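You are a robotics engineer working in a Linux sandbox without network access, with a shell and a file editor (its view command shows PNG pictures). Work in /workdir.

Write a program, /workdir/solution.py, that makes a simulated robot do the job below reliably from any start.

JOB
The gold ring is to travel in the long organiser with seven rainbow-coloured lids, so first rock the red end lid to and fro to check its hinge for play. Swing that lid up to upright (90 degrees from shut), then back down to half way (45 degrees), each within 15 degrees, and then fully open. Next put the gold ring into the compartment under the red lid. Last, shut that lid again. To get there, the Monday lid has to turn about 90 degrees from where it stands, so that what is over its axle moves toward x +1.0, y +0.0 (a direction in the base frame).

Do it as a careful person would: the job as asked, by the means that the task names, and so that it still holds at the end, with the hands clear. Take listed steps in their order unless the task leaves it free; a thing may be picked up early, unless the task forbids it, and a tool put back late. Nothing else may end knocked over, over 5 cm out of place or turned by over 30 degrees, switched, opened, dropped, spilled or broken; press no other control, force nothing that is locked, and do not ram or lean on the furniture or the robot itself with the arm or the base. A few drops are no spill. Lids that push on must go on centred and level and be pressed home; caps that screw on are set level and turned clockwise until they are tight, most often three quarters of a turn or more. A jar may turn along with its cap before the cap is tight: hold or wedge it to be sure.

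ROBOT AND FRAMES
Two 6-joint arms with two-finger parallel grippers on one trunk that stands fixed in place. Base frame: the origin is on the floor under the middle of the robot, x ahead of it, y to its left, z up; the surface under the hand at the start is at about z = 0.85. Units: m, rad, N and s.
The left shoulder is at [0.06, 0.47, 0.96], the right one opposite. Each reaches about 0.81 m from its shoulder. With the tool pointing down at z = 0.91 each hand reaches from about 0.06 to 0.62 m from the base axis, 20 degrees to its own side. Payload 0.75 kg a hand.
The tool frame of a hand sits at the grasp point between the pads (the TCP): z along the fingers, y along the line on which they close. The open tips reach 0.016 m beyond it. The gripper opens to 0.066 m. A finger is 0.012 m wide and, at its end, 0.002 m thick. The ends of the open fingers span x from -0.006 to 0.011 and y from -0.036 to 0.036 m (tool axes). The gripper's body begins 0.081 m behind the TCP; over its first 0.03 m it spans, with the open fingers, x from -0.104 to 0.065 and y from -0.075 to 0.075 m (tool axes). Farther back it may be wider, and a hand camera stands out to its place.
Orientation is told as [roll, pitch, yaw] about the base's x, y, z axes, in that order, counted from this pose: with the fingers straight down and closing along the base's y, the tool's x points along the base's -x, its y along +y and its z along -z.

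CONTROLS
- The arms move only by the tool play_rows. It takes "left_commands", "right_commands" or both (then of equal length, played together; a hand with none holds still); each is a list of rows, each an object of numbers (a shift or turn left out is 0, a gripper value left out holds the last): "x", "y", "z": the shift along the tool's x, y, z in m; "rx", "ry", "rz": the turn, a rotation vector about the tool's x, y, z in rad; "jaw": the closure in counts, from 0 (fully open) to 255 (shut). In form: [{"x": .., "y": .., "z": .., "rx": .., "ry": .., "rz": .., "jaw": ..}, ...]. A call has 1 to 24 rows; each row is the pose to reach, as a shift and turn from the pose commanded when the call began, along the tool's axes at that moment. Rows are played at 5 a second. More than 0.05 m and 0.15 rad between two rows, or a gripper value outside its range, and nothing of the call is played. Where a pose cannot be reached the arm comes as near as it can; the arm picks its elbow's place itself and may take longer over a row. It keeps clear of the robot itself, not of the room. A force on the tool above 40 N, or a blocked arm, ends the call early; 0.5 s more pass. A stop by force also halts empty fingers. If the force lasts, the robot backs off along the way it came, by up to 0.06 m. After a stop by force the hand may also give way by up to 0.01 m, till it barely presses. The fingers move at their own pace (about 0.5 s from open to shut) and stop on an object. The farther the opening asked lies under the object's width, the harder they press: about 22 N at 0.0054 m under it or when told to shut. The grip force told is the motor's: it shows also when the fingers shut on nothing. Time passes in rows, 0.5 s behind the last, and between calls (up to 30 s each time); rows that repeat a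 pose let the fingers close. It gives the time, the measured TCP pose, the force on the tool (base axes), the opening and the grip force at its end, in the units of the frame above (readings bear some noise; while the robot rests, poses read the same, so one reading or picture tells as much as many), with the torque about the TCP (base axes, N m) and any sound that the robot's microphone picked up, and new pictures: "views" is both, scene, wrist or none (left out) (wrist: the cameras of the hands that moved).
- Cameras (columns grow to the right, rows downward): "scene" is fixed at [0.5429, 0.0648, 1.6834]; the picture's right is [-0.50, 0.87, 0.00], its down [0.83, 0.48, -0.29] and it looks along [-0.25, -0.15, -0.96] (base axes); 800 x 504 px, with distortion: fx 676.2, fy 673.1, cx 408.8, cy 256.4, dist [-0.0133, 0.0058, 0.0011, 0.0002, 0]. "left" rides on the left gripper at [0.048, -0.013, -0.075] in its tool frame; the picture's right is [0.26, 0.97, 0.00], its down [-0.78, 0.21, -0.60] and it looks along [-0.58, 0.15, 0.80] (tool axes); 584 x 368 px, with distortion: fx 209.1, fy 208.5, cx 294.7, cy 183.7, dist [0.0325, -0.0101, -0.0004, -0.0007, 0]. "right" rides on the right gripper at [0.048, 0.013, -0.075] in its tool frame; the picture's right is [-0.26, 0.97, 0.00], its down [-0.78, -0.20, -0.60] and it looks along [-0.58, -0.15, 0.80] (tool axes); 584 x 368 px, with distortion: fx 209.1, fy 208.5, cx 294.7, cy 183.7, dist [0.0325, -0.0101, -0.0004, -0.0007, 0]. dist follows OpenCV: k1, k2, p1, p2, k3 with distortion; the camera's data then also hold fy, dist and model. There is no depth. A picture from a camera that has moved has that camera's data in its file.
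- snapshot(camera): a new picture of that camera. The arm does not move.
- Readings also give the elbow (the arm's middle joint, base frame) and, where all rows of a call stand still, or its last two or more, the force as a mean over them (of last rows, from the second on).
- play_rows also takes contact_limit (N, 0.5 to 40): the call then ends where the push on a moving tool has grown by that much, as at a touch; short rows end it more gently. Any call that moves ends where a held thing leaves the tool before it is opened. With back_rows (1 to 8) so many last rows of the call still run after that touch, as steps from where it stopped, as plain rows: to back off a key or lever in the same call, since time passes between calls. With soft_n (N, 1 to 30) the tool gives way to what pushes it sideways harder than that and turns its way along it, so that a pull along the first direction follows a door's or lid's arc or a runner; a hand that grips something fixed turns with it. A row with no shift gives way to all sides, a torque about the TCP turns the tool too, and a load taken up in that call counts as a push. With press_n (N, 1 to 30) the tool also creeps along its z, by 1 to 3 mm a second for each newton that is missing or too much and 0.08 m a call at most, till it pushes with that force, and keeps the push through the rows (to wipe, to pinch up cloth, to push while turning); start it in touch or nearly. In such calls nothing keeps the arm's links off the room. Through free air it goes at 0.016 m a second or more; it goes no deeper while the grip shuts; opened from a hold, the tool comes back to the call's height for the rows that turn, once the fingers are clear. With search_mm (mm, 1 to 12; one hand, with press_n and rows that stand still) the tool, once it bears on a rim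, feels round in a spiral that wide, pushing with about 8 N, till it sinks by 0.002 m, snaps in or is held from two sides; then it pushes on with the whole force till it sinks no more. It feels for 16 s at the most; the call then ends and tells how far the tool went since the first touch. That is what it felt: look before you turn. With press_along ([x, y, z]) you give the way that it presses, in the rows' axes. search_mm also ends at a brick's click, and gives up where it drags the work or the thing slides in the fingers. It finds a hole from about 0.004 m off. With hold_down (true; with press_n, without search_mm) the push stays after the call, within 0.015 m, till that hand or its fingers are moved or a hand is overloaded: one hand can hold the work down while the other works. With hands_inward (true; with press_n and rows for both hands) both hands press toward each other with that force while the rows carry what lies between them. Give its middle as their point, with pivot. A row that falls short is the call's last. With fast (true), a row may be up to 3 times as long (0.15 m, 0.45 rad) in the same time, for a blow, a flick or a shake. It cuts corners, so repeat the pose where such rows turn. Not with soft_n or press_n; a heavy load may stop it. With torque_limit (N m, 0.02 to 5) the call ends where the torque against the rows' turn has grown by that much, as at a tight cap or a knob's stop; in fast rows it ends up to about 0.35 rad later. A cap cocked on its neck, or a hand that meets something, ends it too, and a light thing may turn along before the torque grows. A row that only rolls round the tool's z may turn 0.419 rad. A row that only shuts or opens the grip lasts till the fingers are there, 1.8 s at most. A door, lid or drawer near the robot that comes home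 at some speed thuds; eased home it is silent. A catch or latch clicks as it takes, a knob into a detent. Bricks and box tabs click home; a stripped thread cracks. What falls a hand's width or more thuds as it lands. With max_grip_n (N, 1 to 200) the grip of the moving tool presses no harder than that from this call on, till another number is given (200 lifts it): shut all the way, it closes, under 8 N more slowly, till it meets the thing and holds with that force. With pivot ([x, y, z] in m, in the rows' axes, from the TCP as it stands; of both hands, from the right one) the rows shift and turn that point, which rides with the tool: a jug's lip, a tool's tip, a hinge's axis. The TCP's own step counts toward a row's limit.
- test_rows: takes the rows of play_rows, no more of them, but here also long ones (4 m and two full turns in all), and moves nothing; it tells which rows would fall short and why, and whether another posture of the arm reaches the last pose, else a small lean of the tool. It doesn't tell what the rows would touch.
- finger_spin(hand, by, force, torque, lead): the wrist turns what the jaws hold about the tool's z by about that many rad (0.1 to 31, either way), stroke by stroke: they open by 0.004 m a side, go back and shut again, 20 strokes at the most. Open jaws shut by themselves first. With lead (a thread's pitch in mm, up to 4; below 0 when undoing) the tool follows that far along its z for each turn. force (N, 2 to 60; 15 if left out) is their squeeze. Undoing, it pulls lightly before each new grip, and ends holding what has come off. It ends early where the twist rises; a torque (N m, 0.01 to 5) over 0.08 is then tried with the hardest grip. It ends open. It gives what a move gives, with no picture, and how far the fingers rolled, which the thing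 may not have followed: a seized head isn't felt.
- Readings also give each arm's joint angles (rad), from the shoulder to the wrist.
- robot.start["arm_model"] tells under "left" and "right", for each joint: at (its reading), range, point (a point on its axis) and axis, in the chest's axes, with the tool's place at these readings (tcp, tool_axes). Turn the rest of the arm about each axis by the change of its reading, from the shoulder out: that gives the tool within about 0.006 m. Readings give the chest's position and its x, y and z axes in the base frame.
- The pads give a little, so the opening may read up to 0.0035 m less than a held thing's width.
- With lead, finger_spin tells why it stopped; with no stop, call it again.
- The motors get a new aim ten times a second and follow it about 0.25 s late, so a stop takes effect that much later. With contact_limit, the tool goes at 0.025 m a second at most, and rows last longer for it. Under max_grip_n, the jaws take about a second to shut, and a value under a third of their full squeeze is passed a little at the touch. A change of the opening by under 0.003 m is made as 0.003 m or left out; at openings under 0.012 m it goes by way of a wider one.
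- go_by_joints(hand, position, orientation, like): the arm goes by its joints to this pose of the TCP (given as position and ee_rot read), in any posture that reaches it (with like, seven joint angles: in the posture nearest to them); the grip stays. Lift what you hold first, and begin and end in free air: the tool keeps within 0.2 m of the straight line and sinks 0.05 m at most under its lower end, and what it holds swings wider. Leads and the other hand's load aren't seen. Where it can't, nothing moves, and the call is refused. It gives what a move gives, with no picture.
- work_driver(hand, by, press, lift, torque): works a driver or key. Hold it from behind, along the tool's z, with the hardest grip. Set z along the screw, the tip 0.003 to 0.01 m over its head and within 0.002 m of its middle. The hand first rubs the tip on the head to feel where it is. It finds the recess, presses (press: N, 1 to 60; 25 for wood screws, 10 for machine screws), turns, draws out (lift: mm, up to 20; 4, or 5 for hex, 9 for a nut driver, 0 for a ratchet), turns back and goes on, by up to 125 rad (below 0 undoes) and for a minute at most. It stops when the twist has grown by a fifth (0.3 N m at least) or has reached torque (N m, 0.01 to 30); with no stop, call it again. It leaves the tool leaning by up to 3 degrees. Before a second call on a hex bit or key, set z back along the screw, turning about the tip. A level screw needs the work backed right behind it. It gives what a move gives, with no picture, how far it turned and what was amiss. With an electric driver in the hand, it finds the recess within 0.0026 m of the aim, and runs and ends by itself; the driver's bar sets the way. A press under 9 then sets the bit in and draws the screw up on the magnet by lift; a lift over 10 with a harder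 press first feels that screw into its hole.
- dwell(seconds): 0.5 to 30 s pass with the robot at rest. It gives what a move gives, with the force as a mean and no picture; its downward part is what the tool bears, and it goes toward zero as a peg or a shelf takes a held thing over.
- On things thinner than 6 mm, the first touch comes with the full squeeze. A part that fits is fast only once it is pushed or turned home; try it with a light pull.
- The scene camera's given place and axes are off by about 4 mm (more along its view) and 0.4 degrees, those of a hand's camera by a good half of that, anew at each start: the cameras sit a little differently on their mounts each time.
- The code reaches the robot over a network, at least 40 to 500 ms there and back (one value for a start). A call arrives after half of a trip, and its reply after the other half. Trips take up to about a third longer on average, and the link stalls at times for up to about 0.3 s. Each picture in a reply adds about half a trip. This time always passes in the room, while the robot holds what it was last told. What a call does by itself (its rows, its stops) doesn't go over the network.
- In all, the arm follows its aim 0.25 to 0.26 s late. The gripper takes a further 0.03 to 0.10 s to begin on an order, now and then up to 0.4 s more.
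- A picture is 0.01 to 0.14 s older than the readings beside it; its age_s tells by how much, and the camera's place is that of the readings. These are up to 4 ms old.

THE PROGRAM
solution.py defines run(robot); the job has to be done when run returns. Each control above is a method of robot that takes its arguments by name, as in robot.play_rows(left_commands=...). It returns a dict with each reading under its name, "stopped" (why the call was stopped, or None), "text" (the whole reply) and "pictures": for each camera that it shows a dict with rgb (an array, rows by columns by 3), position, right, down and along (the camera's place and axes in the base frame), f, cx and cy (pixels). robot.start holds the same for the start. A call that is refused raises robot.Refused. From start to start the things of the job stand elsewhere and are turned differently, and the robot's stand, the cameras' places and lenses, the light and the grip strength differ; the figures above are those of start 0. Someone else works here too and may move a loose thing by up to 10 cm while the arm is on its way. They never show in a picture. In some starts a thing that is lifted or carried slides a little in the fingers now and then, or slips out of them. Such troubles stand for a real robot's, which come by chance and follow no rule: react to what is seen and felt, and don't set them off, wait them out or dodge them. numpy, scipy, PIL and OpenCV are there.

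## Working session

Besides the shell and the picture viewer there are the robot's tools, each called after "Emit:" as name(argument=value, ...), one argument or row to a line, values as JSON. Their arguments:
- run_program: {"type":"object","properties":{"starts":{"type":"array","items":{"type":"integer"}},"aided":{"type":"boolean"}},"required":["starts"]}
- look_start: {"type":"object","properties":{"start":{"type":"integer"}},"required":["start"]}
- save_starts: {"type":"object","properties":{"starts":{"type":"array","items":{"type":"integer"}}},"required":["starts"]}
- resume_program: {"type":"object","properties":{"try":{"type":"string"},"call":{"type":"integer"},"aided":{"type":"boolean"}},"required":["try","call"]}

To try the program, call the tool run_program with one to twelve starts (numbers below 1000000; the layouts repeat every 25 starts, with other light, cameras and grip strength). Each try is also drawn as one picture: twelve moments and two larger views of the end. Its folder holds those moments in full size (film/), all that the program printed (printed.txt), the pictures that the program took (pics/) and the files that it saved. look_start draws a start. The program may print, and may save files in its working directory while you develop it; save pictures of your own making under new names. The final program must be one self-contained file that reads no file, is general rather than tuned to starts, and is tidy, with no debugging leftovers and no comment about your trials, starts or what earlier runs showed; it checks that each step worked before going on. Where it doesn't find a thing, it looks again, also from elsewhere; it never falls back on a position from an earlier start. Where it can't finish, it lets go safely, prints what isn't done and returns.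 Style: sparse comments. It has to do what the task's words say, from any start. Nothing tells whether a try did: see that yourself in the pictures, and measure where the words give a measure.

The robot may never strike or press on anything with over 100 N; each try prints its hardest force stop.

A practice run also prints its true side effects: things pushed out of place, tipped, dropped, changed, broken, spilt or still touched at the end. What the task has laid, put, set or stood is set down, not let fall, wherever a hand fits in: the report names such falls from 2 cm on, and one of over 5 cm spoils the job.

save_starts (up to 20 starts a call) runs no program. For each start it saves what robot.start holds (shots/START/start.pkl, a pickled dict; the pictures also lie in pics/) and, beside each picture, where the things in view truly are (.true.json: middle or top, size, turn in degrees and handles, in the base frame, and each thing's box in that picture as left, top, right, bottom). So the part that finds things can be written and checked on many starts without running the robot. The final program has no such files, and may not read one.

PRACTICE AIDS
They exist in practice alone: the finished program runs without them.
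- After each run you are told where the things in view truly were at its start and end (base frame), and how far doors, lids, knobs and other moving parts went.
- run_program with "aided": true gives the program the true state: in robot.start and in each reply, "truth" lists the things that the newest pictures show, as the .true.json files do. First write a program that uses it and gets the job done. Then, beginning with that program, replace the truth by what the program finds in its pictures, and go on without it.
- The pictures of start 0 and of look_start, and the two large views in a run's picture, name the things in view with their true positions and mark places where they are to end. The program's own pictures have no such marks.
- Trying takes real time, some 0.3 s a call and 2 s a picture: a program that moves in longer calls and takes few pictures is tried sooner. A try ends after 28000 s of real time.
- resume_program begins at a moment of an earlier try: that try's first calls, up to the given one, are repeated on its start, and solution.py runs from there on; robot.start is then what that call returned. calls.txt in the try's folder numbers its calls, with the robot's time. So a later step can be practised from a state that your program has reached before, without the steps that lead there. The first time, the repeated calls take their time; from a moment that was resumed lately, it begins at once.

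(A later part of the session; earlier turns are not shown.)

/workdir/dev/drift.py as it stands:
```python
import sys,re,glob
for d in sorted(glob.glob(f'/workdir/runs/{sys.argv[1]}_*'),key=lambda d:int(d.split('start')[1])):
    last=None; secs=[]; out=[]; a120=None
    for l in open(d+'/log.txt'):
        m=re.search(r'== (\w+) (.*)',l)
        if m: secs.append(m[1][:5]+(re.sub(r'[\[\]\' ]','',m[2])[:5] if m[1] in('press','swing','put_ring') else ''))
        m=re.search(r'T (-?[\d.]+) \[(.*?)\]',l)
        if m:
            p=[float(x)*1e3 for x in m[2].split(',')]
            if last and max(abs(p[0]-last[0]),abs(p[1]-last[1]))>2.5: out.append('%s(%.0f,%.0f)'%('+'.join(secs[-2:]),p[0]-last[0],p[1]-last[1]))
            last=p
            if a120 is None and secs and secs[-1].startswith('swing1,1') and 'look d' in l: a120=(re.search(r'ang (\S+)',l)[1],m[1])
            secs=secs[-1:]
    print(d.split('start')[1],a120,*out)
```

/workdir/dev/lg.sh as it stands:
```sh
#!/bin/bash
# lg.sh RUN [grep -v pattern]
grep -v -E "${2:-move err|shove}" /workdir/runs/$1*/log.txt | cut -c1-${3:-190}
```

Emit:
run_program(
  starts=[116,119,120,121,122,123,124,131,138,142],
  aided=true,
)

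```text
start 116: the program ran to its end; ended at 256 s after 159 calls; force stops 0; side effects: none; picture: runs/023_start116/film.png
truly, at the start (base frame, m): Monday lid middle [0.477, 0.014, 0.876], turned to -0.0 degrees (shut 0.0, open 120.0); gold ring middle [0.458, 0.077, 0.853], turned -62.0 degrees; Monday compartment top [0.48, 0.014, 0.853], turned -90.0 degrees; Friday lid middle [0.477, -0.125, 0.876], turned to -0.0 degrees (shut 0.0, open 120.0); Saturday lid middle [0.477, -0.159, 0.876], turned to -0.0 degrees (shut 0.0, open 120.0); Thursday lid middle [0.477, -0.09, 0.876], turned to -0.0 degrees (shut 0.0, open 120.0); Sunday lid middle [0.477, -0.194, 0.876], turned to -0.0 degrees (shut 0.0, open 120.0); Wednesday lid middle [0.477, -0.055, 0.876], turned to -0.0 degrees (shut 0.0, open 120.0); weekly pill organiser middle [0.48, -0.09, 0.862], turned -90.0 degrees; Tuesday lid middle [0.477, -0.021, 0.876], turned to -0.0 degrees (shut 0.0, open 120.0); travel bottle cap middle [0.61, 0.23, 0.968], turned -80.0 degrees; sponge middle [0.62, -0.31, 0.866]; mixing cup middle [0.6, 0.12, 0.885], turned -90.0 degrees; travel bottle middle [0.61, 0.23, 0.911], turned -80.0 degrees; vitamin caplet middle [0.693, -0.045, 0.857], turned -90.0 degrees; vitamin caplet middle [0.693, -0.02, 0.857], turned -90.0 degrees
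truly, at the end (base frame, m): Monday lid middle [0.52, 0.017, 0.897], turned to 120.0 degrees (shut 0.0, open 120.0); gold ring middle [0.486, 0.011, 0.856], turned -64.0 degrees; Monday compartment top [0.482, 0.016, 0.853], turned -88.0 degrees; Sunday lid middle [0.485, -0.192, 0.876], turned to -0.0 degrees (shut 0.0, open 120.0); Saturday lid middle [0.484, -0.157, 0.876], turned to -0.0 degrees (shut 0.0, open 120.0); Friday lid middle [0.483, -0.122, 0.876], turned to -0.0 degrees (shut 0.0, open 120.0); Thursday lid middle [0.482, -0.088, 0.876], turned to -0.0 degrees (shut 0.0, open 120.0); weekly pill organiser middle [0.485, -0.088, 0.862], turned -88.0 degrees; travel bottle cap middle [0.61, 0.23, 0.968], turned -80.0 degrees; Wednesday lid middle [0.481, -0.053, 0.876], turned to -0.0 degrees (shut 0.0, open 120.0); travel bottle middle [0.61, 0.23, 0.911], turned -80.0 degrees; Tuesday lid middle [0.48, -0.019, 0.876], turned to -0.0 degrees (shut 0.0, open 120.0); measuring jug middle [0.63, 0.38, 0.922], turned 110.0 degrees; sponge middle [0.62, -0.31, 0.866]; mixing cup middle [0.6, 0.12, 0.885], turned -90.0 degrees
truly, parts that move: Monday lid turns from 0 (shut) to 120 (open) degrees: -0 at the start, -0 to 120 on the way, 120 at the end; Friday lid turns from 0 (shut) to 120 (open) degrees: -0 at the start, -0 to -0 on the way, -0 at the end; Saturday lid turns from 0 (shut) to 120 (open) degrees: -0 at the start, -0 to -0 on the way, -0 at the end; Thursday lid turns from 0 (shut) to 120 (open) degrees: -0 at the start, -0 to -0 on the way, -0 at the end; Sunday lid turns from 0 (shut) to 120 (open) degrees: -0 at the start, -0 to -0 on the way, -0 at the end; Wednesday lid turns from 0 (shut) to 120 (open) degrees: -0 at the start, -0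 to -0 on the way, -0 at the end; Tuesday lid turns from 0 (shut) to 120 (open) degrees: -0 at the start, -0 to -0 on the way, -0 at the end; hand wash bottle pump slides from 0 (shut) to 12 (open) mm: -0 at the start, -0 to -0 on the way, -0 at the end
Setback while putting the ring in: the ring was not found.
Setback while putting the ring in: the ring was not found.
Setback while putting the ring in: the ring was not found.
Setback while putting the ring in: the ring was not found.
Setback while putting the ring in: the ring was not found.
Not done: putting the ring in, shutting the lid.

start 119: the program ran to its end; ended at 159 s after 115 calls; force stops 0; side effects: none; picture: runs/023_start119/film.png
truly, at the start (base frame, m): Monday lid middle [0.427, 0.014, 0.876], turned to -0.0 degrees (shut 0.0, open 120.0); gold ring middle [0.318, 0.017, 0.853], turned -172.0 degrees; Monday compartment top [0.43, 0.014, 0.853], turned -90.0 degrees; Friday lid middle [0.427, -0.125, 0.876], turned to -0.0 degrees (shut 0.0, open 120.0); Saturday lid middle [0.427, -0.159, 0.876], turned to -0.0 degrees (shut 0.0, open 120.0); Thursday lid middle [0.427, -0.09, 0.876], turned to -0.0 degrees (shut 0.0, open 120.0); Sunday lid middle [0.427, -0.194, 0.876], turned to -0.0 degrees (shut 0.0, open 120.0); Wednesday lid middle [0.427, -0.056, 0.876], turned to -0.0 degrees (shut 0.0, open 120.0); weekly pill organiser middle [0.43, -0.09, 0.862], turned -90.0 degrees; Tuesday lid middle [0.427, -0.021, 0.876], turned to -0.0 degrees (shut 0.0, open 120.0); travel bottle cap middle [0.56, 0.23, 0.968], turned -80.0 degrees; travel bottle middle [0.56, 0.23, 0.911], turned -80.0 degrees; mixing cup middle [0.55, 0.12, 0.885], turned -90.0 degrees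; sponge middle [0.57, -0.31, 0.866]; hand wash bottle pump middle [0.665, 0.13, 1.009], slid to -0.0 (shut 0.0, open 0.012); vitamin caplet middle [0.643, -0.045, 0.857], turned -90.0 degrees
truly, at the end (base frame, m): Monday lid middle [0.433, 0.018, 0.876], turned to -0.0 degrees (shut 0.0, open 120.0); Monday compartment top [0.436, 0.018, 0.853], turned -92.0 degrees; Sunday lid middle [0.425, -0.189, 0.876], turned to -0.0 degrees (shut 0.0, open 120.0); Saturday lid middle [0.427, -0.155, 0.876], turned to -0.0 degrees (shut 0.0, open 120.0); Friday lid middle [0.428, -0.12, 0.876], turned to -0.0 degrees (shut 0.0, open 120.0); Thursday lid middle [0.429, -0.086, 0.876], turned to -0.0 degrees (shut 0.0, open 120.0); travel bottle cap middle [0.56, 0.23, 0.968], turned -80.0 degrees; weekly pill organiser middle [0.432, -0.086, 0.862], turned -92.0 degrees; Wednesday lid middle [0.431, -0.051, 0.876], turned to -0.0 degrees (shut 0.0, open 120.0); travel bottle middle [0.56, 0.23, 0.911], turned -80.0 degrees; measuring jug middle [0.58, 0.38, 0.922], turned 110.0 degrees; sponge middle [0.57, -0.31, 0.866]; Tuesday lid middle [0.432, -0.017, 0.876], turned to -0.0 degrees (shut 0.0, open 120.0); mixing cup middle [0.55, 0.12, 0.885], turned -90.0 degrees; silver ring middle [0.56, 0.522, 0.857], turned -90.0 degrees; lavender oil bottle cap middle [0.68, 0.23, 0.963], turned -90.0 degrees
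truly, parts that move: Monday lid turns from 0 (shut) to 120 (open) degrees: -0 at the start, -0 to 120 on the way, -0 at the end; Friday lid turns from 0 (shut) to 120 (open) degrees: -0 at the start, -0 to -0 on the way, -0 at the end; Saturday lid turns from 0 (shut) to 120 (open) degrees: -0 at the start, -0 to -0 on the way, -0 at the end; Thursday lid turns from 0 (shut) to 120 (open) degrees: -0 at the start, -0 to -0 on the way, -0 at the end; Sunday lid turns from 0 (shut) to 120 (open) degrees: -0 at the start, -0 to -0 on the way, -0 at the end; Wednesday lid turns from 0 (shut) to 120 (open) degrees: -0 at the start, -0 to -0 on the way, -0 at the end; Tuesday lid turns from 0 (shut) to 120 (open) degrees: -0 at the start, -0 to -0 on the way, -0 at the end; hand wash bottle pump slides from 0 (shut) to 12 (open) mm: -0 at the start, -0 to -0 on the way, -0 at the end
Done.

start 120: the program ran to its end; ended at 220 s after 117 calls; force stops 0; side effects: none; picture: runs/023_start120/film.png
truly, at the start (base frame, m): Monday lid middle [0.427, -0.036, 0.876], turned to -0.0 degrees (shut 0.0, open 120.0); gold ring middle [0.352, 0.014, 0.853], turned 68.0 degrees; Monday compartment top [0.43, -0.036, 0.853], turned -90.0 degrees; Thursday lid middle [0.427, -0.14, 0.876], turned to -0.0 degrees (shut 0.0, open 120.0); Friday lid middle [0.427, -0.175, 0.876], turned to -0.0 degrees (shut 0.0, open 120.0); Wednesday lid middle [0.427, -0.106, 0.876], turned to -0.0 degrees (shut 0.0, open 120.0); Saturday lid middle [0.427, -0.209, 0.876], turned to -0.0 degrees (shut 0.0, open 120.0); Tuesday lid middle [0.427, -0.071, 0.876], turned to -0.0 degrees (shut 0.0, open 120.0); weekly pill organiser middle [0.43, -0.14, 0.862],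 turned -90.0 degrees; Sunday lid middle [0.427, -0.244, 0.876], turned to -0.0 degrees (shut 0.0, open 120.0); travel bottle cap middle [0.56, 0.18, 0.968], turned -80.0 degrees; mixing cup middle [0.55, 0.07, 0.885], turned -90.0 degrees; travel bottle middle [0.56, 0.18, 0.911], turned -80.0 degrees; sponge middle [0.57, -0.36, 0.866]; vitamin caplet middle [0.643, -0.095, 0.857], turned -90.0 degrees; vitamin caplet middle [0.643, -0.07, 0.857], turned -90.0 degrees
truly, at the end (base frame, m): Monday lid middle [0.433, -0.034, 0.876], turned to -0.0 degrees (shut 0.0, open 120.0); Monday compartment top [0.437, -0.034, 0.853], turned -91.0 degrees; Sunday lid middle [0.431, -0.241, 0.876], turned to -0.0 degrees (shut 0.0, open 120.0); Saturday lid middle [0.431, -0.207, 0.876], turned to -0.0 degrees (shut 0.0, open 120.0); Friday lid middle [0.431, -0.172, 0.876], turned to -0.0 degrees (shut 0.0, open 120.0); Thursday lid middle [0.432, -0.138, 0.876], turned to -0.0 degrees (shut 0.0, open 120.0); weekly pill organiser middle [0.435, -0.138, 0.862], turned -91.0 degrees; Wednesday lid middle [0.432, -0.103, 0.876], turned to -0.0 degrees (shut 0.0, open 120.0); travel bottle cap middle [0.56, 0.18, 0.968], turned -80.0 degrees; Tuesday lid middle [0.433, -0.068, 0.876], turned to -0.0 degrees (shut 0.0, open 120.0); measuring jug middle [0.58, 0.33, 0.922], turned 110.0 degrees; travel bottle middle [0.56, 0.18, 0.911], turned -80.0 degrees; sponge middle [0.57, -0.36, 0.866]; mixing cup middle [0.55, 0.07, 0.885], turned -90.0 degrees
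truly, parts that move: Monday lid turns from 0 (shut) to 120 (open) degrees: -0 at the start, -0 to 120 on the way, -0 at the end; Thursday lid turns from 0 (shut) to 120 (open) degrees: -0 at the start, -0 to -0 on the way, -0 at the end; Friday lid turns from 0 (shut) to 120 (open) degrees: -0 at the start, -0 to -0 on the way, -0 at the end; Wednesday lid turns from 0 (shut) to 120 (open) degrees: -0 at the start, -0 to -0 on the way, -0 at the end; Saturday lid turns from 0 (shut) to 120 (open) degrees: -0 at the start, -0 to -0 on the way, -0 at the end; Tuesday lid turns from 0 (shut) to 120 (open) degrees: -0 at the start, -0 to -0 on the way, -0 at the end; Sunday lid turns from 0 (shut) to 120 (open) degrees: -0 at the start, -0 to -0 on the way, -0 at the end; hand wash bottle pump slides from 0 (shut) to 12 (open) mm: -0 at the start, -0 to -0 on the way, -0 at the end
Done.

start 121: the program ran to its end; ended at 162 s after 114 calls; force stops 0; side effects: none; picture: runs/023_start121/film.png
truly, at the start (base frame, m): Monday lid middle [0.427, -0.086, 0.876], turned to -0.0 degrees (shut 0.0, open 120.0); gold ring middle [0.319, -0.088, 0.853], turned -134.0 degrees; Monday compartment top [0.43, -0.086, 0.853], turned -90.0 degrees; travel bottle cap middle [0.56, 0.13, 0.968], turned -80.0 degrees; Tuesday lid middle [0.427, -0.121, 0.876], turned to -0.0 degrees (shut 0.0, open 120.0); Friday lid middle [0.427, -0.225, 0.876], turned to -0.0 degrees (shut 0.0, open 120.0); Thursday lid middle [0.427, -0.19, 0.876], turned to -0.0 degrees (shut 0.0, open 120.0); Saturday lid middle [0.427, -0.259, 0.876], turned to -0.0 degrees (shut 0.0, open 120.0); Wednesday lid middle [0.427, -0.156, 0.876], turned to -0.0 degrees (shut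 0.0, open 120.0); Sunday lid middle [0.427, -0.294, 0.876], turned to -0.0 degrees (shut 0.0, open 120.0); travel bottle middle [0.56, 0.13, 0.911], turned -80.0 degrees; weekly pill organiser middle [0.43, -0.19, 0.862], turned -90.0 degrees; mixing cup middle [0.55, 0.02, 0.885], turned -90.0 degrees; measuring jug middle [0.58, 0.28, 0.922], turned 110.0 degrees; hand wash bottle pump middle [0.665, 0.03, 1.009], slid to -0.0 (shut 0.0, open 0.012); lavender oil bottle cap middle [0.68, 0.13, 0.963], turned -90.0 degrees
truly, at the end (base frame, m): Monday lid middle [0.434, -0.075, 0.876], turned to -0.0 degrees (shut 0.0, open 120.0); Monday compartment top [0.437, -0.075, 0.853], turned -91.0 degrees; Sunday lid middle [0.432, -0.283, 0.876], turned to -0.0 degrees (shut 0.0, open 120.0); Saturday lid middle [0.433, -0.248, 0.876], turned to -0.0 degrees (shut 0.0, open 120.0); Friday lid middle [0.433, -0.213, 0.876], turned to -0.0 degrees (shut 0.0, open 120.0); Thursday lid middle [0.433, -0.179, 0.876], turned to -0.0 degrees (shut 0.0, open 120.0); weekly pill organiser middle [0.436, -0.179, 0.862], turned -91.0 degrees; Wednesday lid middle [0.434, -0.144, 0.876], turned to -0.0 degrees (shut 0.0, open 120.0); Tuesday lid middle [0.434, -0.11, 0.876], turned to -0.0 degrees (shut 0.0, open 120.0); measuring jug middle [0.58, 0.28, 0.922], turned 110.0 degrees; travel bottle cap middle [0.56, 0.13, 0.968], turned -80.0 degrees; travel bottle middle [0.56, 0.13, 0.911], turned -80.0 degrees; silver ring middle [0.56, 0.422, 0.857], turned -90.0 degrees; sponge middle [0.57, -0.41, 0.866]; jewellery dish middle [0.58, 0.47, 0.858], turned -90.0 degrees; bangle middle [0.58, 0.495, 0.858], turned -90.0 degrees
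truly, parts that move: Monday lid turns from 0 (shut) to 120 (open) degrees: -0 at the start, -0 to 120 on the way, -0 at the end; Tuesday lid turns from 0 (shut) to 120 (open) degrees: -0 at the start, -0 to -0 on the way, -0 at the end; Friday lid turns from 0 (shut) to 120 (open) degrees: -0 at the start, -0 to -0 on the way, -0 at the end; Thursday lid turns from 0 (shut) to 120 (open) degrees: -0 at the start, -0 to -0 on the way, -0 at the end; Saturday lid turns from 0 (shut) to 120 (open) degrees: -0 at the start, -0 to -0 on the way, -0 at the end; Wednesday lid turns from 0 (shut) to 120 (open) degrees: -0 at the start, -0 to -0 on the way, -0 at the end; Sunday lid turns from 0 (shut) to 120 (open) degrees: -0 at the start, -0 to -0 on the way, -0 at the end; hand wash bottle pump slides from 0 (shut) to 12 (open) mm: -0 at the start, -0 to -0 on the way, -0 at the end
Done.

start 122: the program ran to its end; ended at 160 s after 115 calls; force stops 0; side effects: pill box was pushed out of place; picture: runs/023_start122/film.png
truly, at the start (base frame, m): Monday lid middle [0.477, 0.014, 0.876], turned to -0.0 degrees (shut 0.0, open 120.0); gold ring middle [0.315, 0.027, 0.853], turned 115.0 degrees; Monday compartment top [0.48, 0.014, 0.853], turned -90.0 degrees; Friday lid middle [0.477, -0.125, 0.876], turned to -0.0 degrees (shut 0.0, open 120.0); Saturday lid middle [0.477, -0.159, 0.876], turned to -0.0 degrees (shut 0.0, open 120.0); Thursday lid middle [0.477, -0.09, 0.876], turned to -0.0 degrees (shut 0.0, open 120.0); Sunday lid middle [0.477, -0.194, 0.876], turned to -0.0 degrees (shut 0.0, open 120.0); Wednesday lid middle [0.477, -0.056, 0.876], turned to -0.0 degrees (shut 0.0, open 120.0); weekly pill organiser middle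 [0.48, -0.09, 0.862], turned -90.0 degrees; Tuesday lid middle [0.477, -0.021, 0.876], turned to -0.0 degrees (shut 0.0, open 120.0); travel bottle cap middle [0.61, 0.23, 0.968], turned -80.0 degrees; mixing cup middle [0.6, 0.12, 0.885], turned -90.0 degrees; travel bottle middle [0.61, 0.23, 0.911], turned -80.0 degrees; sponge middle [0.62, -0.31, 0.866]; hand wash bottle pump middle [0.715, 0.13, 1.009], slid to -0.0 (shut 0.0, open 0.012); measuring jug middle [0.63, 0.38, 0.922], turned 110.0 degrees
truly, at the end (base frame, m): 
truly, parts that move: Monday lid turns from 0 (shut) to 120 (open) degrees: -0 at the start, -0 to 120 on the way, 120 at the end; Friday lid turns from 0 (shut) to 120 (open) degrees: -0 at the start, -0 to -0 on the way, -0 at the end; Saturday lid turns from 0 (shut) to 120 (open) degrees: -0 at the start, -0 to -0 on the way, -0 at the end; Thursday lid turns from 0 (shut) to 120 (open) degrees: -0 at the start, -0 to -0 on the way, -0 at the end; Sunday lid turns from 0 (shut) to 120 (open) degrees: -0 at the start, -0 to -0 on the way, -0 at the end; Wednesday lid turns from 0 (shut) to 120 (open) degrees: -0 at the start, -0 to -0 on the way, 0 at the end; Tuesday lid turns from 0 (shut) to 120 (open) degrees: -0 at the start, -0 to -0 on the way, 0 at the end; hand wash bottle pump slides from 0 (shut) to 12 (open) mm: -0 at the start, -0 to -0 on the way, -0 at the end
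Setback while putting the ring in: the ring was not found.
Setback while shutting the lid: the left arm cannot reach.
Setback while shutting the lid: the left arm cannot reach.
Setback while shutting the lid: the left arm cannot reach.
Setback while shutting the lid: the left arm cannot reach.
Setback while shutting the lid: the left arm cannot reach.
Not done: shutting the lid.

start 123: the program ran to its end; ended at 168 s after 116 calls; force stops 0; side effects: none; picture: runs/023_start123/film.png
truly, at the start (base frame, m): Monday lid middle [0.427, 0.014, 0.876], turned to -0.0 degrees (shut 0.0, open 120.0); gold ring middle [0.323, -0.003, 0.853], turned 34.0 degrees; Friday lid middle [0.427, -0.125, 0.876], turned to -0.0 degrees (shut 0.0, open 120.0); Saturday lid middle [0.427, -0.159, 0.876], turned to -0.0 degrees (shut 0.0, open 120.0); Thursday lid middle [0.427, -0.09, 0.876], turned to -0.0 degrees (shut 0.0, open 120.0); Sunday lid middle [0.427, -0.194, 0.876], turned to -0.0 degrees (shut 0.0, open 120.0); Wednesday lid middle [0.427, -0.056, 0.876], turned to -0.0 degrees (shut 0.0, open 120.0); weekly pill organiser middle [0.43, -0.09, 0.862], turned -90.0 degrees; Tuesday lid middle [0.427, -0.021, 0.876], turned to -0.0 degrees (shut 0.0, open 120.0); travel bottle cap middle [0.56, 0.23, 0.968], turned -80.0 degrees; mixing cup middle [0.55, 0.12, 0.885], turned -90.0 degrees; travel bottle middle [0.56, 0.23, 0.911], turned -80.0 degrees; hand wash bottle pump middle [0.665, 0.13, 1.009], slid to -0.0 (shut 0.0, open 0.012); sponge middle [0.57, -0.31, 0.866]; hand wash bottle middle [0.67, 0.13, 0.917], turned -90.0 degrees; lavender oil bottle cap middle [0.68, 0.23, 0.963], turned -90.0 degrees
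truly, at the end (base frame, m): Monday lid middle [0.427, 0.022, 0.876], turned to -0.0 degrees (shut 0.0, open 120.0); Monday compartment top [0.43, 0.022, 0.853], turned -90.0 degrees; Sunday lid middle [0.426, -0.185, 0.876], turned to -0.0 degrees (shut 0.0, open 120.0); Saturday lid middle [0.426, -0.151, 0.876], turned to -0.0 degrees (shut 0.0, open 120.0); Friday lid middle [0.426, -0.116, 0.876], turned to -0.0 degrees (shut 0.0, open 120.0); travel bottle cap middle [0.56, 0.23, 0.968], turned -80.0 degrees; Thursday lid middle [0.426, -0.081, 0.876], turned to -0.0 degrees (shut 0.0, open 120.0); weekly pill organiser middle [0.43, -0.081, 0.862], turned -90.0 degrees; Wednesday lid middle [0.427, -0.047, 0.876], turned to -0.0 degrees (shut 0.0, open 120.0); travel bottle middle [0.56, 0.23, 0.911], turned -80.0 degrees; measuring jug middle [0.58, 0.38, 0.922], turned 110.0 degrees; sponge middle [0.57, -0.31, 0.866]; Tuesday lid middle [0.427, -0.012, 0.876], turned to -0.0 degrees (shut 0.0, open 120.0); mixing cup middle [0.55, 0.12, 0.885], turned -90.0 degrees; lavender oil bottle cap middle [0.68, 0.23, 0.963], turned -90.0 degrees
truly, parts that move: Monday lid turns from 0 (shut) to 120 (open) degrees: -0 at the start, -0 to 120 on the way, -0 at the end; Friday lid turns from 0 (shut) to 120 (open) degrees: -0 at the start, -0 to -0 on the way, -0 at the end; Saturday lid turns from 0 (shut) to 120 (open) degrees: -0 at the start, -0 to -0 on the way, -0 at the end; Thursday lid turns from 0 (shut) to 120 (open) degrees: -0 at the start, -0 to -0 on the way, -0 at the end; Sunday lid turns from 0 (shut) to 120 (open) degrees: -0 at the start, -0 to -0 on the way, -0 at the end; Wednesday lid turns from 0 (shut) to 120 (open) degrees: -0 at the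 start, -0 to -0 on the way, -0 at the end; Tuesday lid turns from 0 (shut) to 120 (open) degrees: -0 at the start, -0 to -0 on the way, -0 at the end; hand wash bottle pump slides from 0 (shut) to 12 (open) mm: -0 at the start, -0 to -0 on the way, -0 at the end
Done.

start 124: the program ran to its end; ended at 151 s after 110 calls; force stops 0; side effects: none; picture: runs/023_start124/film.png
truly, at the start (base frame, m): Monday lid middle [0.527, -0.086, 0.876], turned to -0.0 degrees (shut 0.0, open 120.0); gold ring middle [0.449, -0.098, 0.853], turned -45.0 degrees; Monday compartment top [0.53, -0.086, 0.853], turned -90.0 degrees; Saturday lid middle [0.527, -0.259, 0.876], turned to -0.0 degrees (shut 0.0, open 120.0); Sunday lid middle [0.527, -0.294, 0.876], turned to -0.0 degrees (shut 0.0, open 120.0); Friday lid middle [0.527, -0.225, 0.876], turned to -0.0 degrees (shut 0.0, open 120.0); Thursday lid middle [0.527, -0.19, 0.876], turned to -0.0 degrees (shut 0.0, open 120.0); Wednesday lid middle [0.527, -0.155, 0.876], turned to -0.0 degrees (shut 0.0, open 120.0); weekly pill organiser middle [0.53, -0.19, 0.862], turned -90.0 degrees; Tuesday lid middle [0.527, -0.121, 0.876], turned to -0.0 degrees (shut 0.0, open 120.0); travel bottle cap middle [0.66, 0.13, 0.968], turned -80.0 degrees; mixing cup middle [0.65, 0.02, 0.885], turned -90.0 degrees; travel bottle middle [0.66, 0.13, 0.911], turned -80.0 degrees; sponge middle [0.67, -0.41, 0.866]
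truly, at the end (base frame, m): Monday lid middle [0.531, -0.083, 0.876], turned to -0.0 degrees (shut 0.0, open 120.0); gold ring middle [0.538, -0.081, 0.856], turned -36.0 degrees; Monday compartment top [0.534, -0.083, 0.853], turned -91.0 degrees; Sunday lid middle [0.527, -0.29, 0.876], turned to -0.0 degrees (shut 0.0, open 120.0); Saturday lid middle [0.528, -0.256, 0.876], turned to -0.0 degrees (shut 0.0, open 120.0); Friday lid middle [0.528, -0.221, 0.876], turned to -0.0 degrees (shut 0.0, open 120.0); Thursday lid middle [0.529, -0.187, 0.876], turned to -0.0 degrees (shut 0.0, open 120.0); weekly pill organiser middle [0.532, -0.187, 0.862], turned -91.0 degrees; Wednesday lid middle [0.53, -0.152, 0.876], turned to -0.0 degrees (shut 0.0, open 120.0); Tuesday lid middle [0.53, -0.118, 0.876], turned to -0.0 degrees (shut 0.0, open 120.0)
truly, parts that move: Monday lid turns from 0 (shut) to 120 (open) degrees: -0 at the start, -0 to 120 on the way, -0 at the end; Saturday lid turns from 0 (shut) to 120 (open) degrees: -0 at the start, -0 to -0 on the way, -0 at the end; Sunday lid turns from 0 (shut) to 120 (open) degrees: -0 at the start, -0 to -0 on the way, -0 at the end; Friday lid turns from 0 (shut) to 120 (open) degrees: -0 at the start, -0 to -0 on the way, -0 at the end; Thursday lid turns from 0 (shut) to 120 (open) degrees: -0 at the start, -0 to -0 on the way, -0 at the end; Wednesday lid turns from 0 (shut) to 120 (open) degrees: -0 at the start, -0 to -0 on the way, -0 at the end; Tuesday lid turns from 0 (shut) to 120 (open) degrees: -0 at the start, -0 to -0 on the way, -0 at the end
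Done.

start 131: the program ran to its end; ended at 196 s after 144 calls; force stops 0; side effects: none; picture: runs/023_start131/film.png
truly, at the start (base frame, m): Monday lid middle [0.427, -0.086, 0.876], turned to -0.0 degrees (shut 0.0, open 120.0); gold ring middle [0.48, -0.049, 0.853], turned 118.0 degrees; Monday compartment top [0.43, -0.086, 0.853], turned -90.0 degrees; Sunday lid middle [0.427, -0.294, 0.876], turned to -0.0 degrees (shut 0.0, open 120.0); Saturday lid middle [0.427, -0.259, 0.876], turned to -0.0 degrees (shut 0.0, open 120.0); Friday lid middle [0.427, -0.225, 0.876], turned to -0.0 degrees (shut 0.0, open 120.0); sponge middle [0.57, -0.41, 0.866]; Thursday lid middle [0.427, -0.19, 0.876], turned to -0.0 degrees (shut 0.0, open 120.0); weekly pill organiser middle [0.43, -0.19, 0.862], turned -90.0 degrees; Wednesday lid middle [0.427, -0.156, 0.876], turned to -0.0 degrees (shut 0.0, open 120.0); Tuesday lid middle [0.427, -0.121, 0.876], turned to -0.0 degrees (shut 0.0, open 120.0); rechargeable battery middle [0.672, -0.362, 0.875], turned 50.0 degrees; travel bottle cap middle [0.56, 0.13, 0.968], turned -80.0 degrees; toothbrush head middle [0.727, -0.24, 1.023], turned -90.0 degrees; mixing cup middle [0.55, 0.02, 0.885], turned -90.0 degrees; electric toothbrush button middle [0.713, -0.24, 0.94], slid to -0.0 (shut 0.0, open 0.002)
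truly, at the end (base frame, m): Monday lid middle [0.433, -0.082, 0.876], turned to -0.0 degrees (shut 0.0, open 120.0); gold ring middle [0.441, -0.083, 0.856], turned 106.0 degrees; Monday compartment top [0.436, -0.082, 0.853], turned -94.0 degrees; Sunday lid middle [0.42, -0.289, 0.876], turned to -0.0 degrees (shut 0.0, open 120.0); Saturday lid middle [0.423, -0.254, 0.876], turned to -0.0 degrees (shut 0.0, open 120.0); Friday lid middle [0.425, -0.22, 0.876], turned to -0.0 degrees (shut 0.0, open 120.0); Thursday lid middle [0.427, -0.185, 0.876], turned to -0.0 degrees (shut 0.0, open 120.0); weekly pill organiser middle [0.43, -0.186, 0.862], turned -94.0 degrees; Wednesday lid middle [0.429, -0.151, 0.876], turned to -0.0 degrees (shut 0.0, open 120.0); Tuesday lid middle [0.431, -0.116, 0.876], turned to -0.0 degrees (shut 0.0, open 120.0); travel bottle cap middle [0.56, 0.13, 0.968], turned -80.0 degrees; measuring jug middle [0.58, 0.28, 0.922], turned 110.0 degrees; travel bottle middle [0.56, 0.13, 0.911], turned -80.0 degrees; silver ring middle [0.56, 0.422, 0.857], turned -90.0 degrees; sponge middle [0.57, -0.41, 0.866]; jewellery dish middle [0.58, 0.47, 0.858], turned -90.0 degrees
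truly, parts that move: Monday lid turns from 0 (shut) to 120 (open) degrees: -0 at the start, -0 to 120 on the way, -0 at the end; Sunday lid turns from 0 (shut) to 120 (open) degrees: -0 at the start, -0 to -0 on the way, -0 at the end; Saturday lid turns from 0 (shut) to 120 (open) degrees: -0 at the start, -0 to -0 on the way, -0 at the end; Friday lid turns from 0 (shut) to 120 (open) degrees: -0 at the start, -0 to -0 on the way, -0 at the end; Thursday lid turns from 0 (shut) to 120 (open) degrees: -0 at the start, -0 to -0 on the way, -0 at the end; Wednesday lid turns from 0 (shut) to 120 (open) degrees: -0 at the start, -0 to -0 on the way, -0 at the end; Tuesday lid turns from 0 (shut) to 120 (open) degrees: -0 at the start, -0 to -0 on the way, -0 at the end; electric toothbrush button slides from 0 (shut) to 2 (open) mm: -0 at the start, -0 to -0 on the way, -0 at the end
Done.

start 138: the program ran to its end; ended at 276 s after 163 calls; force stops 0; side effects: none; picture: runs/023_start138/film.png
truly, at the start (base frame, m): Monday lid middle [0.527, -0.036, 0.876], turned to -0.0 degrees (shut 0.0, open 120.0); gold ring middle [0.368, -0.011, 0.853], turned 109.0 degrees; Monday compartment top [0.53, -0.036, 0.853], turned -90.0 degrees; Thursday lid middle [0.527, -0.14, 0.876], turned to -0.0 degrees (shut 0.0, open 120.0); Friday lid middle [0.527, -0.175, 0.876], turned to -0.0 degrees (shut 0.0, open 120.0); Wednesday lid middle [0.527, -0.105, 0.876], turned to -0.0 degrees (shut 0.0, open 120.0); Saturday lid middle [0.527, -0.209, 0.876], turned to -0.0 degrees (shut 0.0, open 120.0); Tuesday lid middle [0.527, -0.071, 0.876], turned to -0.0 degrees (shut 0.0, open 120.0); weekly pill organiser middle [0.53, -0.14, 0.862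], turned -90.0 degrees; Sunday lid middle [0.527, -0.244, 0.876], turned to -0.0 degrees (shut 0.0, open 120.0); travel bottle cap middle [0.66, 0.18, 0.968], turned -80.0 degrees; mixing cup middle [0.65, 0.07, 0.885], turned -90.0 degrees; travel bottle middle [0.66, 0.18, 0.911], turned -80.0 degrees
truly, at the end (base frame, m): Monday lid middle [0.571, -0.033, 0.897], turned to 120.0 degrees (shut 0.0, open 120.0); gold ring middle [0.537, -0.028, 0.856], turned 106.0 degrees; Monday compartment top [0.532, -0.033, 0.853], turned -91.0 degrees; Sunday lid middle [0.527, -0.24, 0.876], turned to -0.0 degrees (shut 0.0, open 120.0); Saturday lid middle [0.527, -0.206, 0.876], turned to -0.0 degrees (shut 0.0, open 120.0); Friday lid middle [0.527, -0.171, 0.876], turned to -0.0 degrees (shut 0.0, open 120.0); Thursday lid middle [0.528, -0.136, 0.876], turned to -0.0 degrees (shut 0.0, open 120.0); weekly pill organiser middle [0.531, -0.137, 0.862], turned -91.0 degrees; Wednesday lid middle [0.528, -0.102, 0.876], turned to -0.0 degrees (shut 0.0, open 120.0); Tuesday lid middle [0.529, -0.067, 0.876], turned to -0.0 degrees (shut 0.0, open 120.0); travel bottle cap middle [0.66, 0.18, 0.968], turned -80.0 degrees
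truly, parts that move: Monday lid turns from 0 (shut) to 120 (open) degrees: -0 at the start, -0 to 120 on the way, 120 at the end; Thursday lid turns from 0 (shut) to 120 (open) degrees: -0 at the start, -0 to -0 on the way, -0 at the end; Friday lid turns from 0 (shut) to 120 (open) degrees: -0 at the start, -0 to -0 on the way, -0 at the end; Wednesday lid turns from 0 (shut) to 120 (open) degrees: -0 at the start, -0 to -0 on the way, -0 at the end; Saturday lid turns from 0 (shut) to 120 (open) degrees: -0 at the start, -0 to -0 on the way, -0 at the end; Tuesday lid turns from 0 (shut) to 120 (open) degrees: -0 at the start, -0 to -0 on the way, -0 at the end; Sunday lid turns from 0 (shut) to 120 (open) degrees: -0 at the start, -0 to -0 on the way, -0 at the end; hand wash bottle pump slides from 0 (shut) to 12 (open) mm: -0 at the start, -0 to -0 on the way, -0 at the end
Setback while putting the ring in: the ring was not found.
Setback while putting the ring in: the ring was not found.
Setback while putting the ring in: the ring was not found.
Setback while putting the ring in: the ring was not found.
Setback while putting the ring in: the ring was not found.
Not done: putting the ring in, shutting the lid.

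start 142: the program ran to its end; ended at 237 s after 156 calls; force stops 0; side effects: pill box was pushed out of place; picture: runs/023_start142/film.png
truly, at the start (base frame, m): Monday lid middle [0.527, 0.014, 0.876], turned to -0.0 degrees (shut 0.0, open 120.0); gold ring middle [0.523, 0.136, 0.853], turned -21.0 degrees; Monday compartment top [0.53, 0.014, 0.853], turned -90.0 degrees; Thursday lid middle [0.527, -0.09, 0.876], turned to -0.0 degrees (shut 0.0, open 120.0); Friday lid middle [0.527, -0.125, 0.876], turned to -0.0 degrees (shut 0.0, open 120.0); Wednesday lid middle [0.527, -0.056, 0.876], turned to -0.0 degrees (shut 0.0, open 120.0); Saturday lid middle [0.527, -0.159, 0.876], turned to -0.0 degrees (shut 0.0, open 120.0); Tuesday lid middle [0.527, -0.021, 0.876], turned to -0.0 degrees (shut 0.0, open 120.0); weekly pill organiser middle [0.53, -0.09, 0.862], turned -90.0 degrees; Sunday lid middle [0.527, -0.194, 0.876], turned to -0.0 degrees (shut 0.0, open 120.0); travel bottle cap middle [0.66, 0.23, 0.968], turned -80.0 degrees; travel bottle middle [0.66, 0.23, 0.911], turned -80.0 degrees; mixing cup middle [0.65, 0.12, 0.885], turned -90.0 degrees
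truly, at the end (base frame, m): Monday lid middle [0.587, 0.099, 0.897], turned to 119.9 degrees (shut 0.0, open 120.0); gold ring middle [0.552, 0.096, 0.856], turned -19.0 degrees; Monday compartment top [0.549, 0.101, 0.853], turned -92.0 degrees; Sunday lid middle [0.536, -0.106, 0.876], turned to -0.0 degrees (shut 0.0, open 120.0); Saturday lid middle [0.538, -0.072, 0.876], turned to -0.0 degrees (shut 0.0, open 120.0); Tuesday lid middle [0.544, 0.066, 0.876], turned to -0.0 degrees (shut 0.0, open 120.0); travel bottle cap middle [0.66, 0.23, 0.968], turned -80.0 degrees; Friday lid middle [0.539, -0.037, 0.876], turned to -0.0 degrees (shut 0.0, open 120.0); Wednesday lid middle [0.542, 0.032, 0.876], turned to -0.0 degrees (shut 0.0, open 120.0)
truly, parts that move: Monday lid turns from 0 (shut) to 120 (open) degrees: -0 at the start, -0 to 120 on the way, 119.9 at the end; Thursday lid turns from 0 (shut) to 120 (open) degrees: -0 at the start, -0 to -0 on the way, -0 at the end; Friday lid turns from 0 (shut) to 120 (open) degrees: -0 at the start, -0 to -0 on the way, -0 at the end; Wednesday lid turns from 0 (shut) to 120 (open) degrees: -0 at the start, -0 to -0 on the way, -0 at the end; Saturday lid turns from 0 (shut) to 120 (open) degrees: -0 at the start, -0 to -0 on the way, -0 at the end; Tuesday lid turns from 0 (shut) to 120 (open) degrees: -0 at the start, -0 to -0 on the way, -0 at the end; Sunday lid turns from 0 (shut) to 120 (open) degrees: -0 at the start, -0 to -0 on the way, -0 at the end; hand wash bottle pump slides from 0 (shut) to 12 (open) mm: -0 at the start, -0 to -0 on the way, -0 at the end
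Setback while putting the ring in: the red lid stands at 119 degrees, not 55.
Setback while putting the ring in: the right arm cannot reach.
Setback while putting the ring in: the right arm cannot reach.
Setback while putting the ring in: the right arm cannot reach.
Setback while putting the ring in: the right arm cannot reach.
Not done: putting the ring in, shutting the lid.
```

```bash
cd /workdir; python3 dev/drift.py 023; for s in 122 142; do echo == $s; dev/lg.sh 023_start$s xxx | sed -n '/== put_ring/,$p' | head -28 | cut -c1-170; done; for s in 116 138; do grep find_ring runs/023_start$s/log.txt | head -8 | cut -c1-150; done
```

```text
116 ('117.1', '120.0') swing-1,45+swing1,120(3,1)
119 ('118.2', '120.0') swing-1,45+swing1,120(6,0)
120 ('117.5', '120.0') swing-1,45+swing1,120(6,1)
121 ('118.3', '120.0') unlat+pressright(4,4) lift_+swing1,88,(1,6) shut+pressleft,(2,-3)
122 ('118.1', '120.0') swing-1,45+swing1,120(6,1) put_rleft(-268,252) put_rleft(41,-107) put_rleft(153,-18)
123 ('118.0', '120.0') put_rleft(-2,5) shut+pressleft,(2,-3)
124 ('117.3', '120.0') lift_(3,-2) swing-1,45+swing1,120(3,1)
131 ('118.1', '120.0')
138 ('117.3', '120.0')
142 ('117.7', '120.0') swing1,88,+swing-1,45(-3,1) swing-1,45+swing1,120(4,1) shift+swing-1,55(-1,24) swing-1,55(6,24) swing-1,55(11,34)
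== 122
[77] == put_ring ['left']
[78]    l move err [ 0.3  0.5 -1.2] F [-15.2  10.    0.8] el 1.44
[79]    l move err [-0.1 -0.5 -0.9] F [ 6.6 -4.3 -5.7] el 1.44
[80] look d [-2.9  1.1  2. ] [-0.6 -1.7  2.1] ang 122.1 good 0.89 T 120.0 [0.51, 0.017, 0.874] (-92.0, 0) ([0.47, 0.043, 0.892], 19)
[81]    l move err [-0.4 -0.3 -1.5] F [-17.2  13.1  -0.9] el 1.22
[82] look d [ 0.5 -0.5 -1.6] [ 0.4 -0.1 -0.3] ang 122.1 good 0.73 T 120.0 [0.51, 0.017, 0.874] (-92.0, 0) ([0.486, 0.017, 0.883], 18)
[83]    l move err [-0.2 -0.3 -2.6] F [ 19.5 -16.2  -2.7] el 1.23
[84]    l move err [ 0.3 -0.2 -1.4] F [ 19.3 -16.3  -2.7] el 1.23
[85]    l move err [ 1.5 -0.9  4. ] F [ 4.1 -3.4  8.6] el 1.25
[86]    l shove [488.2  28.3 880.3] F [ 1.6 -1.3 10.2]
[87]    l shove [488.7  27.8 880. ] F [ 4.8 -3.  12.3]
[88]    l grip 25.0 -> 24.2
[89]    l move err [-1.4 -0.8 -1.4] F [-0.7  1.3 -9.3] el 1.22
[91]    l move err [-2.2  2.3  4.6] F [ 9.2 -8.2  3.9] el 1.90
[92] find_ring (array([232. ,  -4.2, 853. ]), 0.01) T 120.0 [0.242, 0.269, 1.055] (150.0, 44) ([0.261, 0.284, 1.037], 44)
[93]    r move err [-1.9  2.8  2.6] F [ -8.5 -10.7  -5.1] el 1.63
[95]    r move err [ 0.8 -4.2  5.2] F [8.7 9.3 5.8] el 1.92
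[95] find_ring (array([ 589.7, -141.4,  853. ]), 0.01) T 120.0 [0.241, 0.269, 1.054] (150.0, 44) ([0.261, 0.284, 1.037], 44)
[96]    r move err [-0.  -1.   1.6] F [-15.8 -10.4  -7.9] el 1.22
[98]    r move err [ 2.4 -5.6  5.4] F [8.9 7.2 4.3] el 1.92
[98] find_ring (array([849.4,  46.9, 853. ]), 0.01) T 120.0 [0.241, 0.27, 1.054] (150.0, 43) ([0.26, 0.285, 1.037], 43)
[99]    l move err [-1.  -0.1 -1.3] F [-7.9 11.7 -4.9] el 1.63
[101]    l move err [-3.9  2.9  2.6] F [  8.4 -10.    3.8] el 1.92
[101] find_ring (array([351.7, 133. , 853. ]), 0.04) T 120.0 [0.282, 0.163, 1.007] (109.0, 42) ([0.306, 0.163, 0.99], 42)
[102]    l move err [-0.4  2.4 -0.8] F [-16.5  12.5  -8.6] el 1.21
[104]   said heard: thud
[104]    l move err [-3.   1.6  3.6] F [ 8.8 -7.6  5. ] el 1.91
[104] find_ring (array([427.3, 109.9, 853. ]), 0.06) T 120.0 [0.435, 0.145, 0.981] (123.0, 29) ([0.45, 0.158, 0.976], 40)
== 142
[84] == put_ring ['left']
[85]    l move err [ 3.1 -1.5  1.2] F [ 4.1 -2.1  4.4] el 1.25
[86]    l move err [ 0.2 -1.1  3.4] F [ 19.1 -12.9  -2.5] el 1.26
[87] look d [-5.3  0.8  3.1] [-1.7  1.6 -1.6] ang 115.2 good 0.76 T 120.0 [0.557, 0.017, 0.874] (-91.0, 0) ([0.514, 0.041, 0.898], 19)
[88]    l move err [0.3 0.4 0.1] F [-17.9  13.1  -0.1] el 1.08
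[89] look d [ 1.   1.2 -1.6] [-0.4  0.6 -0. ] ang 118.9 good 0.74 T 120.0 [0.557, 0.017, 0.874] (-91.0, 0) ([0.535, 0.018, 0.884], 18)
[90]    l move err [-0.   0.3 -1.7] F [-6.4  5.9  3. ] el 1.08
[91]    l move err [ 0.1 -2.4  4.8] F [-6.6  5.5  7. ] el 1.09
[92]    l shove [529.1  20.  880.3] F [ 1.9 -2.   8.5]
[93]    l shove [529.4  19.3 880. ] F [ 7.5 -5.1 10.4]
[94]    l shove [529.5  19.2 879.9] F [-2.4  3.4 12. ]
[95]    l grip 25.0 -> 25.0
[96]    l move err [-0.7 -0.6 -0.3] F [ 0.1  0.1 -7.6] el 1.07
[98]    l move err [-1.8  2.7  7.1] F [ 8.8 -7.3  3. ] el 1.93
[99] find_ring (array([887. , 255.1, 853. ]), 0.1) T 120.0 [0.556, 0.018, 0.874] (-88.0, 0) ([0.537, 0.014, 0.856], 0)
[99] plan none ring in box [342.1 219.  -21. ]
[99] == shift_ring []
[99] plan none ring in box [342.1 219.  -21. ]
[100]    r grip 0.0 -> 0.0
[101]    r move err [-0.6 -0.2 -2.3] F [-13.2  -9.3   4. ] el 1.47
[102] look d [ 3.6 -0.8  0.2] [0.1 0.2 0.5] ang 118.6 good 0.88 T 120.0 [0.556, 0.018, 0.874] (-88.0, 0) ([0.537, 0.014, 0.856], 0)
[102] == swing [-1, 55, 12]
[103]    r move err [-2.2  2.1  0.5] F [-20.4 -12.    2.5] el 0.99
[104]    r move err [-0.4  3.   0.5] F [-22.8 -13.1   5. ] el 0.98
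[105]    r move err [-0.6  1.1  0.2] F [23.2 14.6 -4.8] el 0.99
[106]    r move err [ 0.7 -1.2  0.1] F [-21.6 -16.2   4.7] el 0.85
[107]    r move err [-2.1 -1.6 -4.3] F [19.7 14.9 -5.9] el 1.23
[108]    r move err [ 0.5 -2.3 -4. ] F [17.1 12.9 -6. ] el 1.29
[6] find_ring (array([456.3,  74.2, 853. ]), 0.17) T -0.0 [0.503, 0.014, 0.874] (-90.0, 0) ([0.458, 0.077, 0.853], 0)
[64] find_ring (array([456.6,  74.3, 853. ]), 0.18) T 120.0 [0.505, 0.017, 0.874] (-90.0, 0) ([0.458, 0.077, 0.853], 0)
[91] find_ring (array([484.6,   8.9, 853. ]), 0.07) T 120.0 [0.505, 0.017, 0.874] (-88.0, 0) ([0.486, 0.011, 0.856], 0)
[94] find_ring (array([ 217.9, -136. ,  853. ]), 0.05) T 120.0 [0.505, 0.017, 0.874] (-88.0, 0) ([0.486, 0.011, 0.856], 0)
[97] find_ring (array([460.1, -45.7, 853. ]), 0.02) T 120.0 [0.505, 0.017, 0.874] (-88.0, 0) ([0.486, 0.011, 0.856], 0)
[100] find_ring (array([689. ,  15.9, 853. ]), 0.05) T 120.0 [0.505, 0.017, 0.874] (-88.0, 0) ([0.486, 0.011, 0.856], 0)
[103] find_ring (array([863.3,  53.7, 853. ]), 0.03) T 120.0 [0.505, 0.017, 0.874] (-88.0, 0) ([0.486, 0.011, 0.856], 0)
[105] find_ring (array([484.6,   8.9, 853. ]), 0.07) T 120.0 [0.505, 0.017, 0.874] (-88.0, 0) ([0.486, 0.011, 0.856], 0)
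[6] find_ring (array([370.3, -14.5, 853. ]), 0.11) T -0.0 [0.553, -0.036, 0.874] (-90.0, 0) ([0.368, -0.011, 0.853], 0)
[67] find_ring (array([370.5, -14.6, 853. ]), 0.12) T 120.0 [0.556, -0.033, 0.874] (-91.0, 0) ([0.368, -0.011, 0.853], 0)
[95] find_ring (array([540.1, -31.5, 853. ]), 0.08) T 120.0 [0.556, -0.033, 0.874] (-91.0, 0) ([0.537, -0.028, 0.856], 0)
[98] find_ring (array([ 318.9, -100.1,  853. ]), 0.05) T 120.0 [0.556, -0.033, 0.874] (-91.0, 0) ([0.537, -0.028, 0.856], 0)
[101] find_ring (array([550. , -75.9, 853. ]), 0.03) T 120.0 [0.556, -0.033, 0.874] (-91.0, 0) ([0.537, -0.028, 0.856], 0)
[104] find_ring (array([288.6,  92.6, 853. ]), 0.03) T 120.0 [0.556, -0.033, 0.874] (-91.0, 0) ([0.537, -0.028, 0.856], 0)
[107] find_ring (array([714.2, -82.4, 853. ]), 0.04) T 120.0 [0.556, -0.033, 0.874] (-91.0, 0) ([0.537, -0.028, 0.856], 0)
[109] find_ring (array([540.1, -31.6, 853. ]), 0.08) T 120.0 [0.556, -0.033, 0.874] (-91.0, 0) ([0.537, -0.028, 0.856], 0)
```

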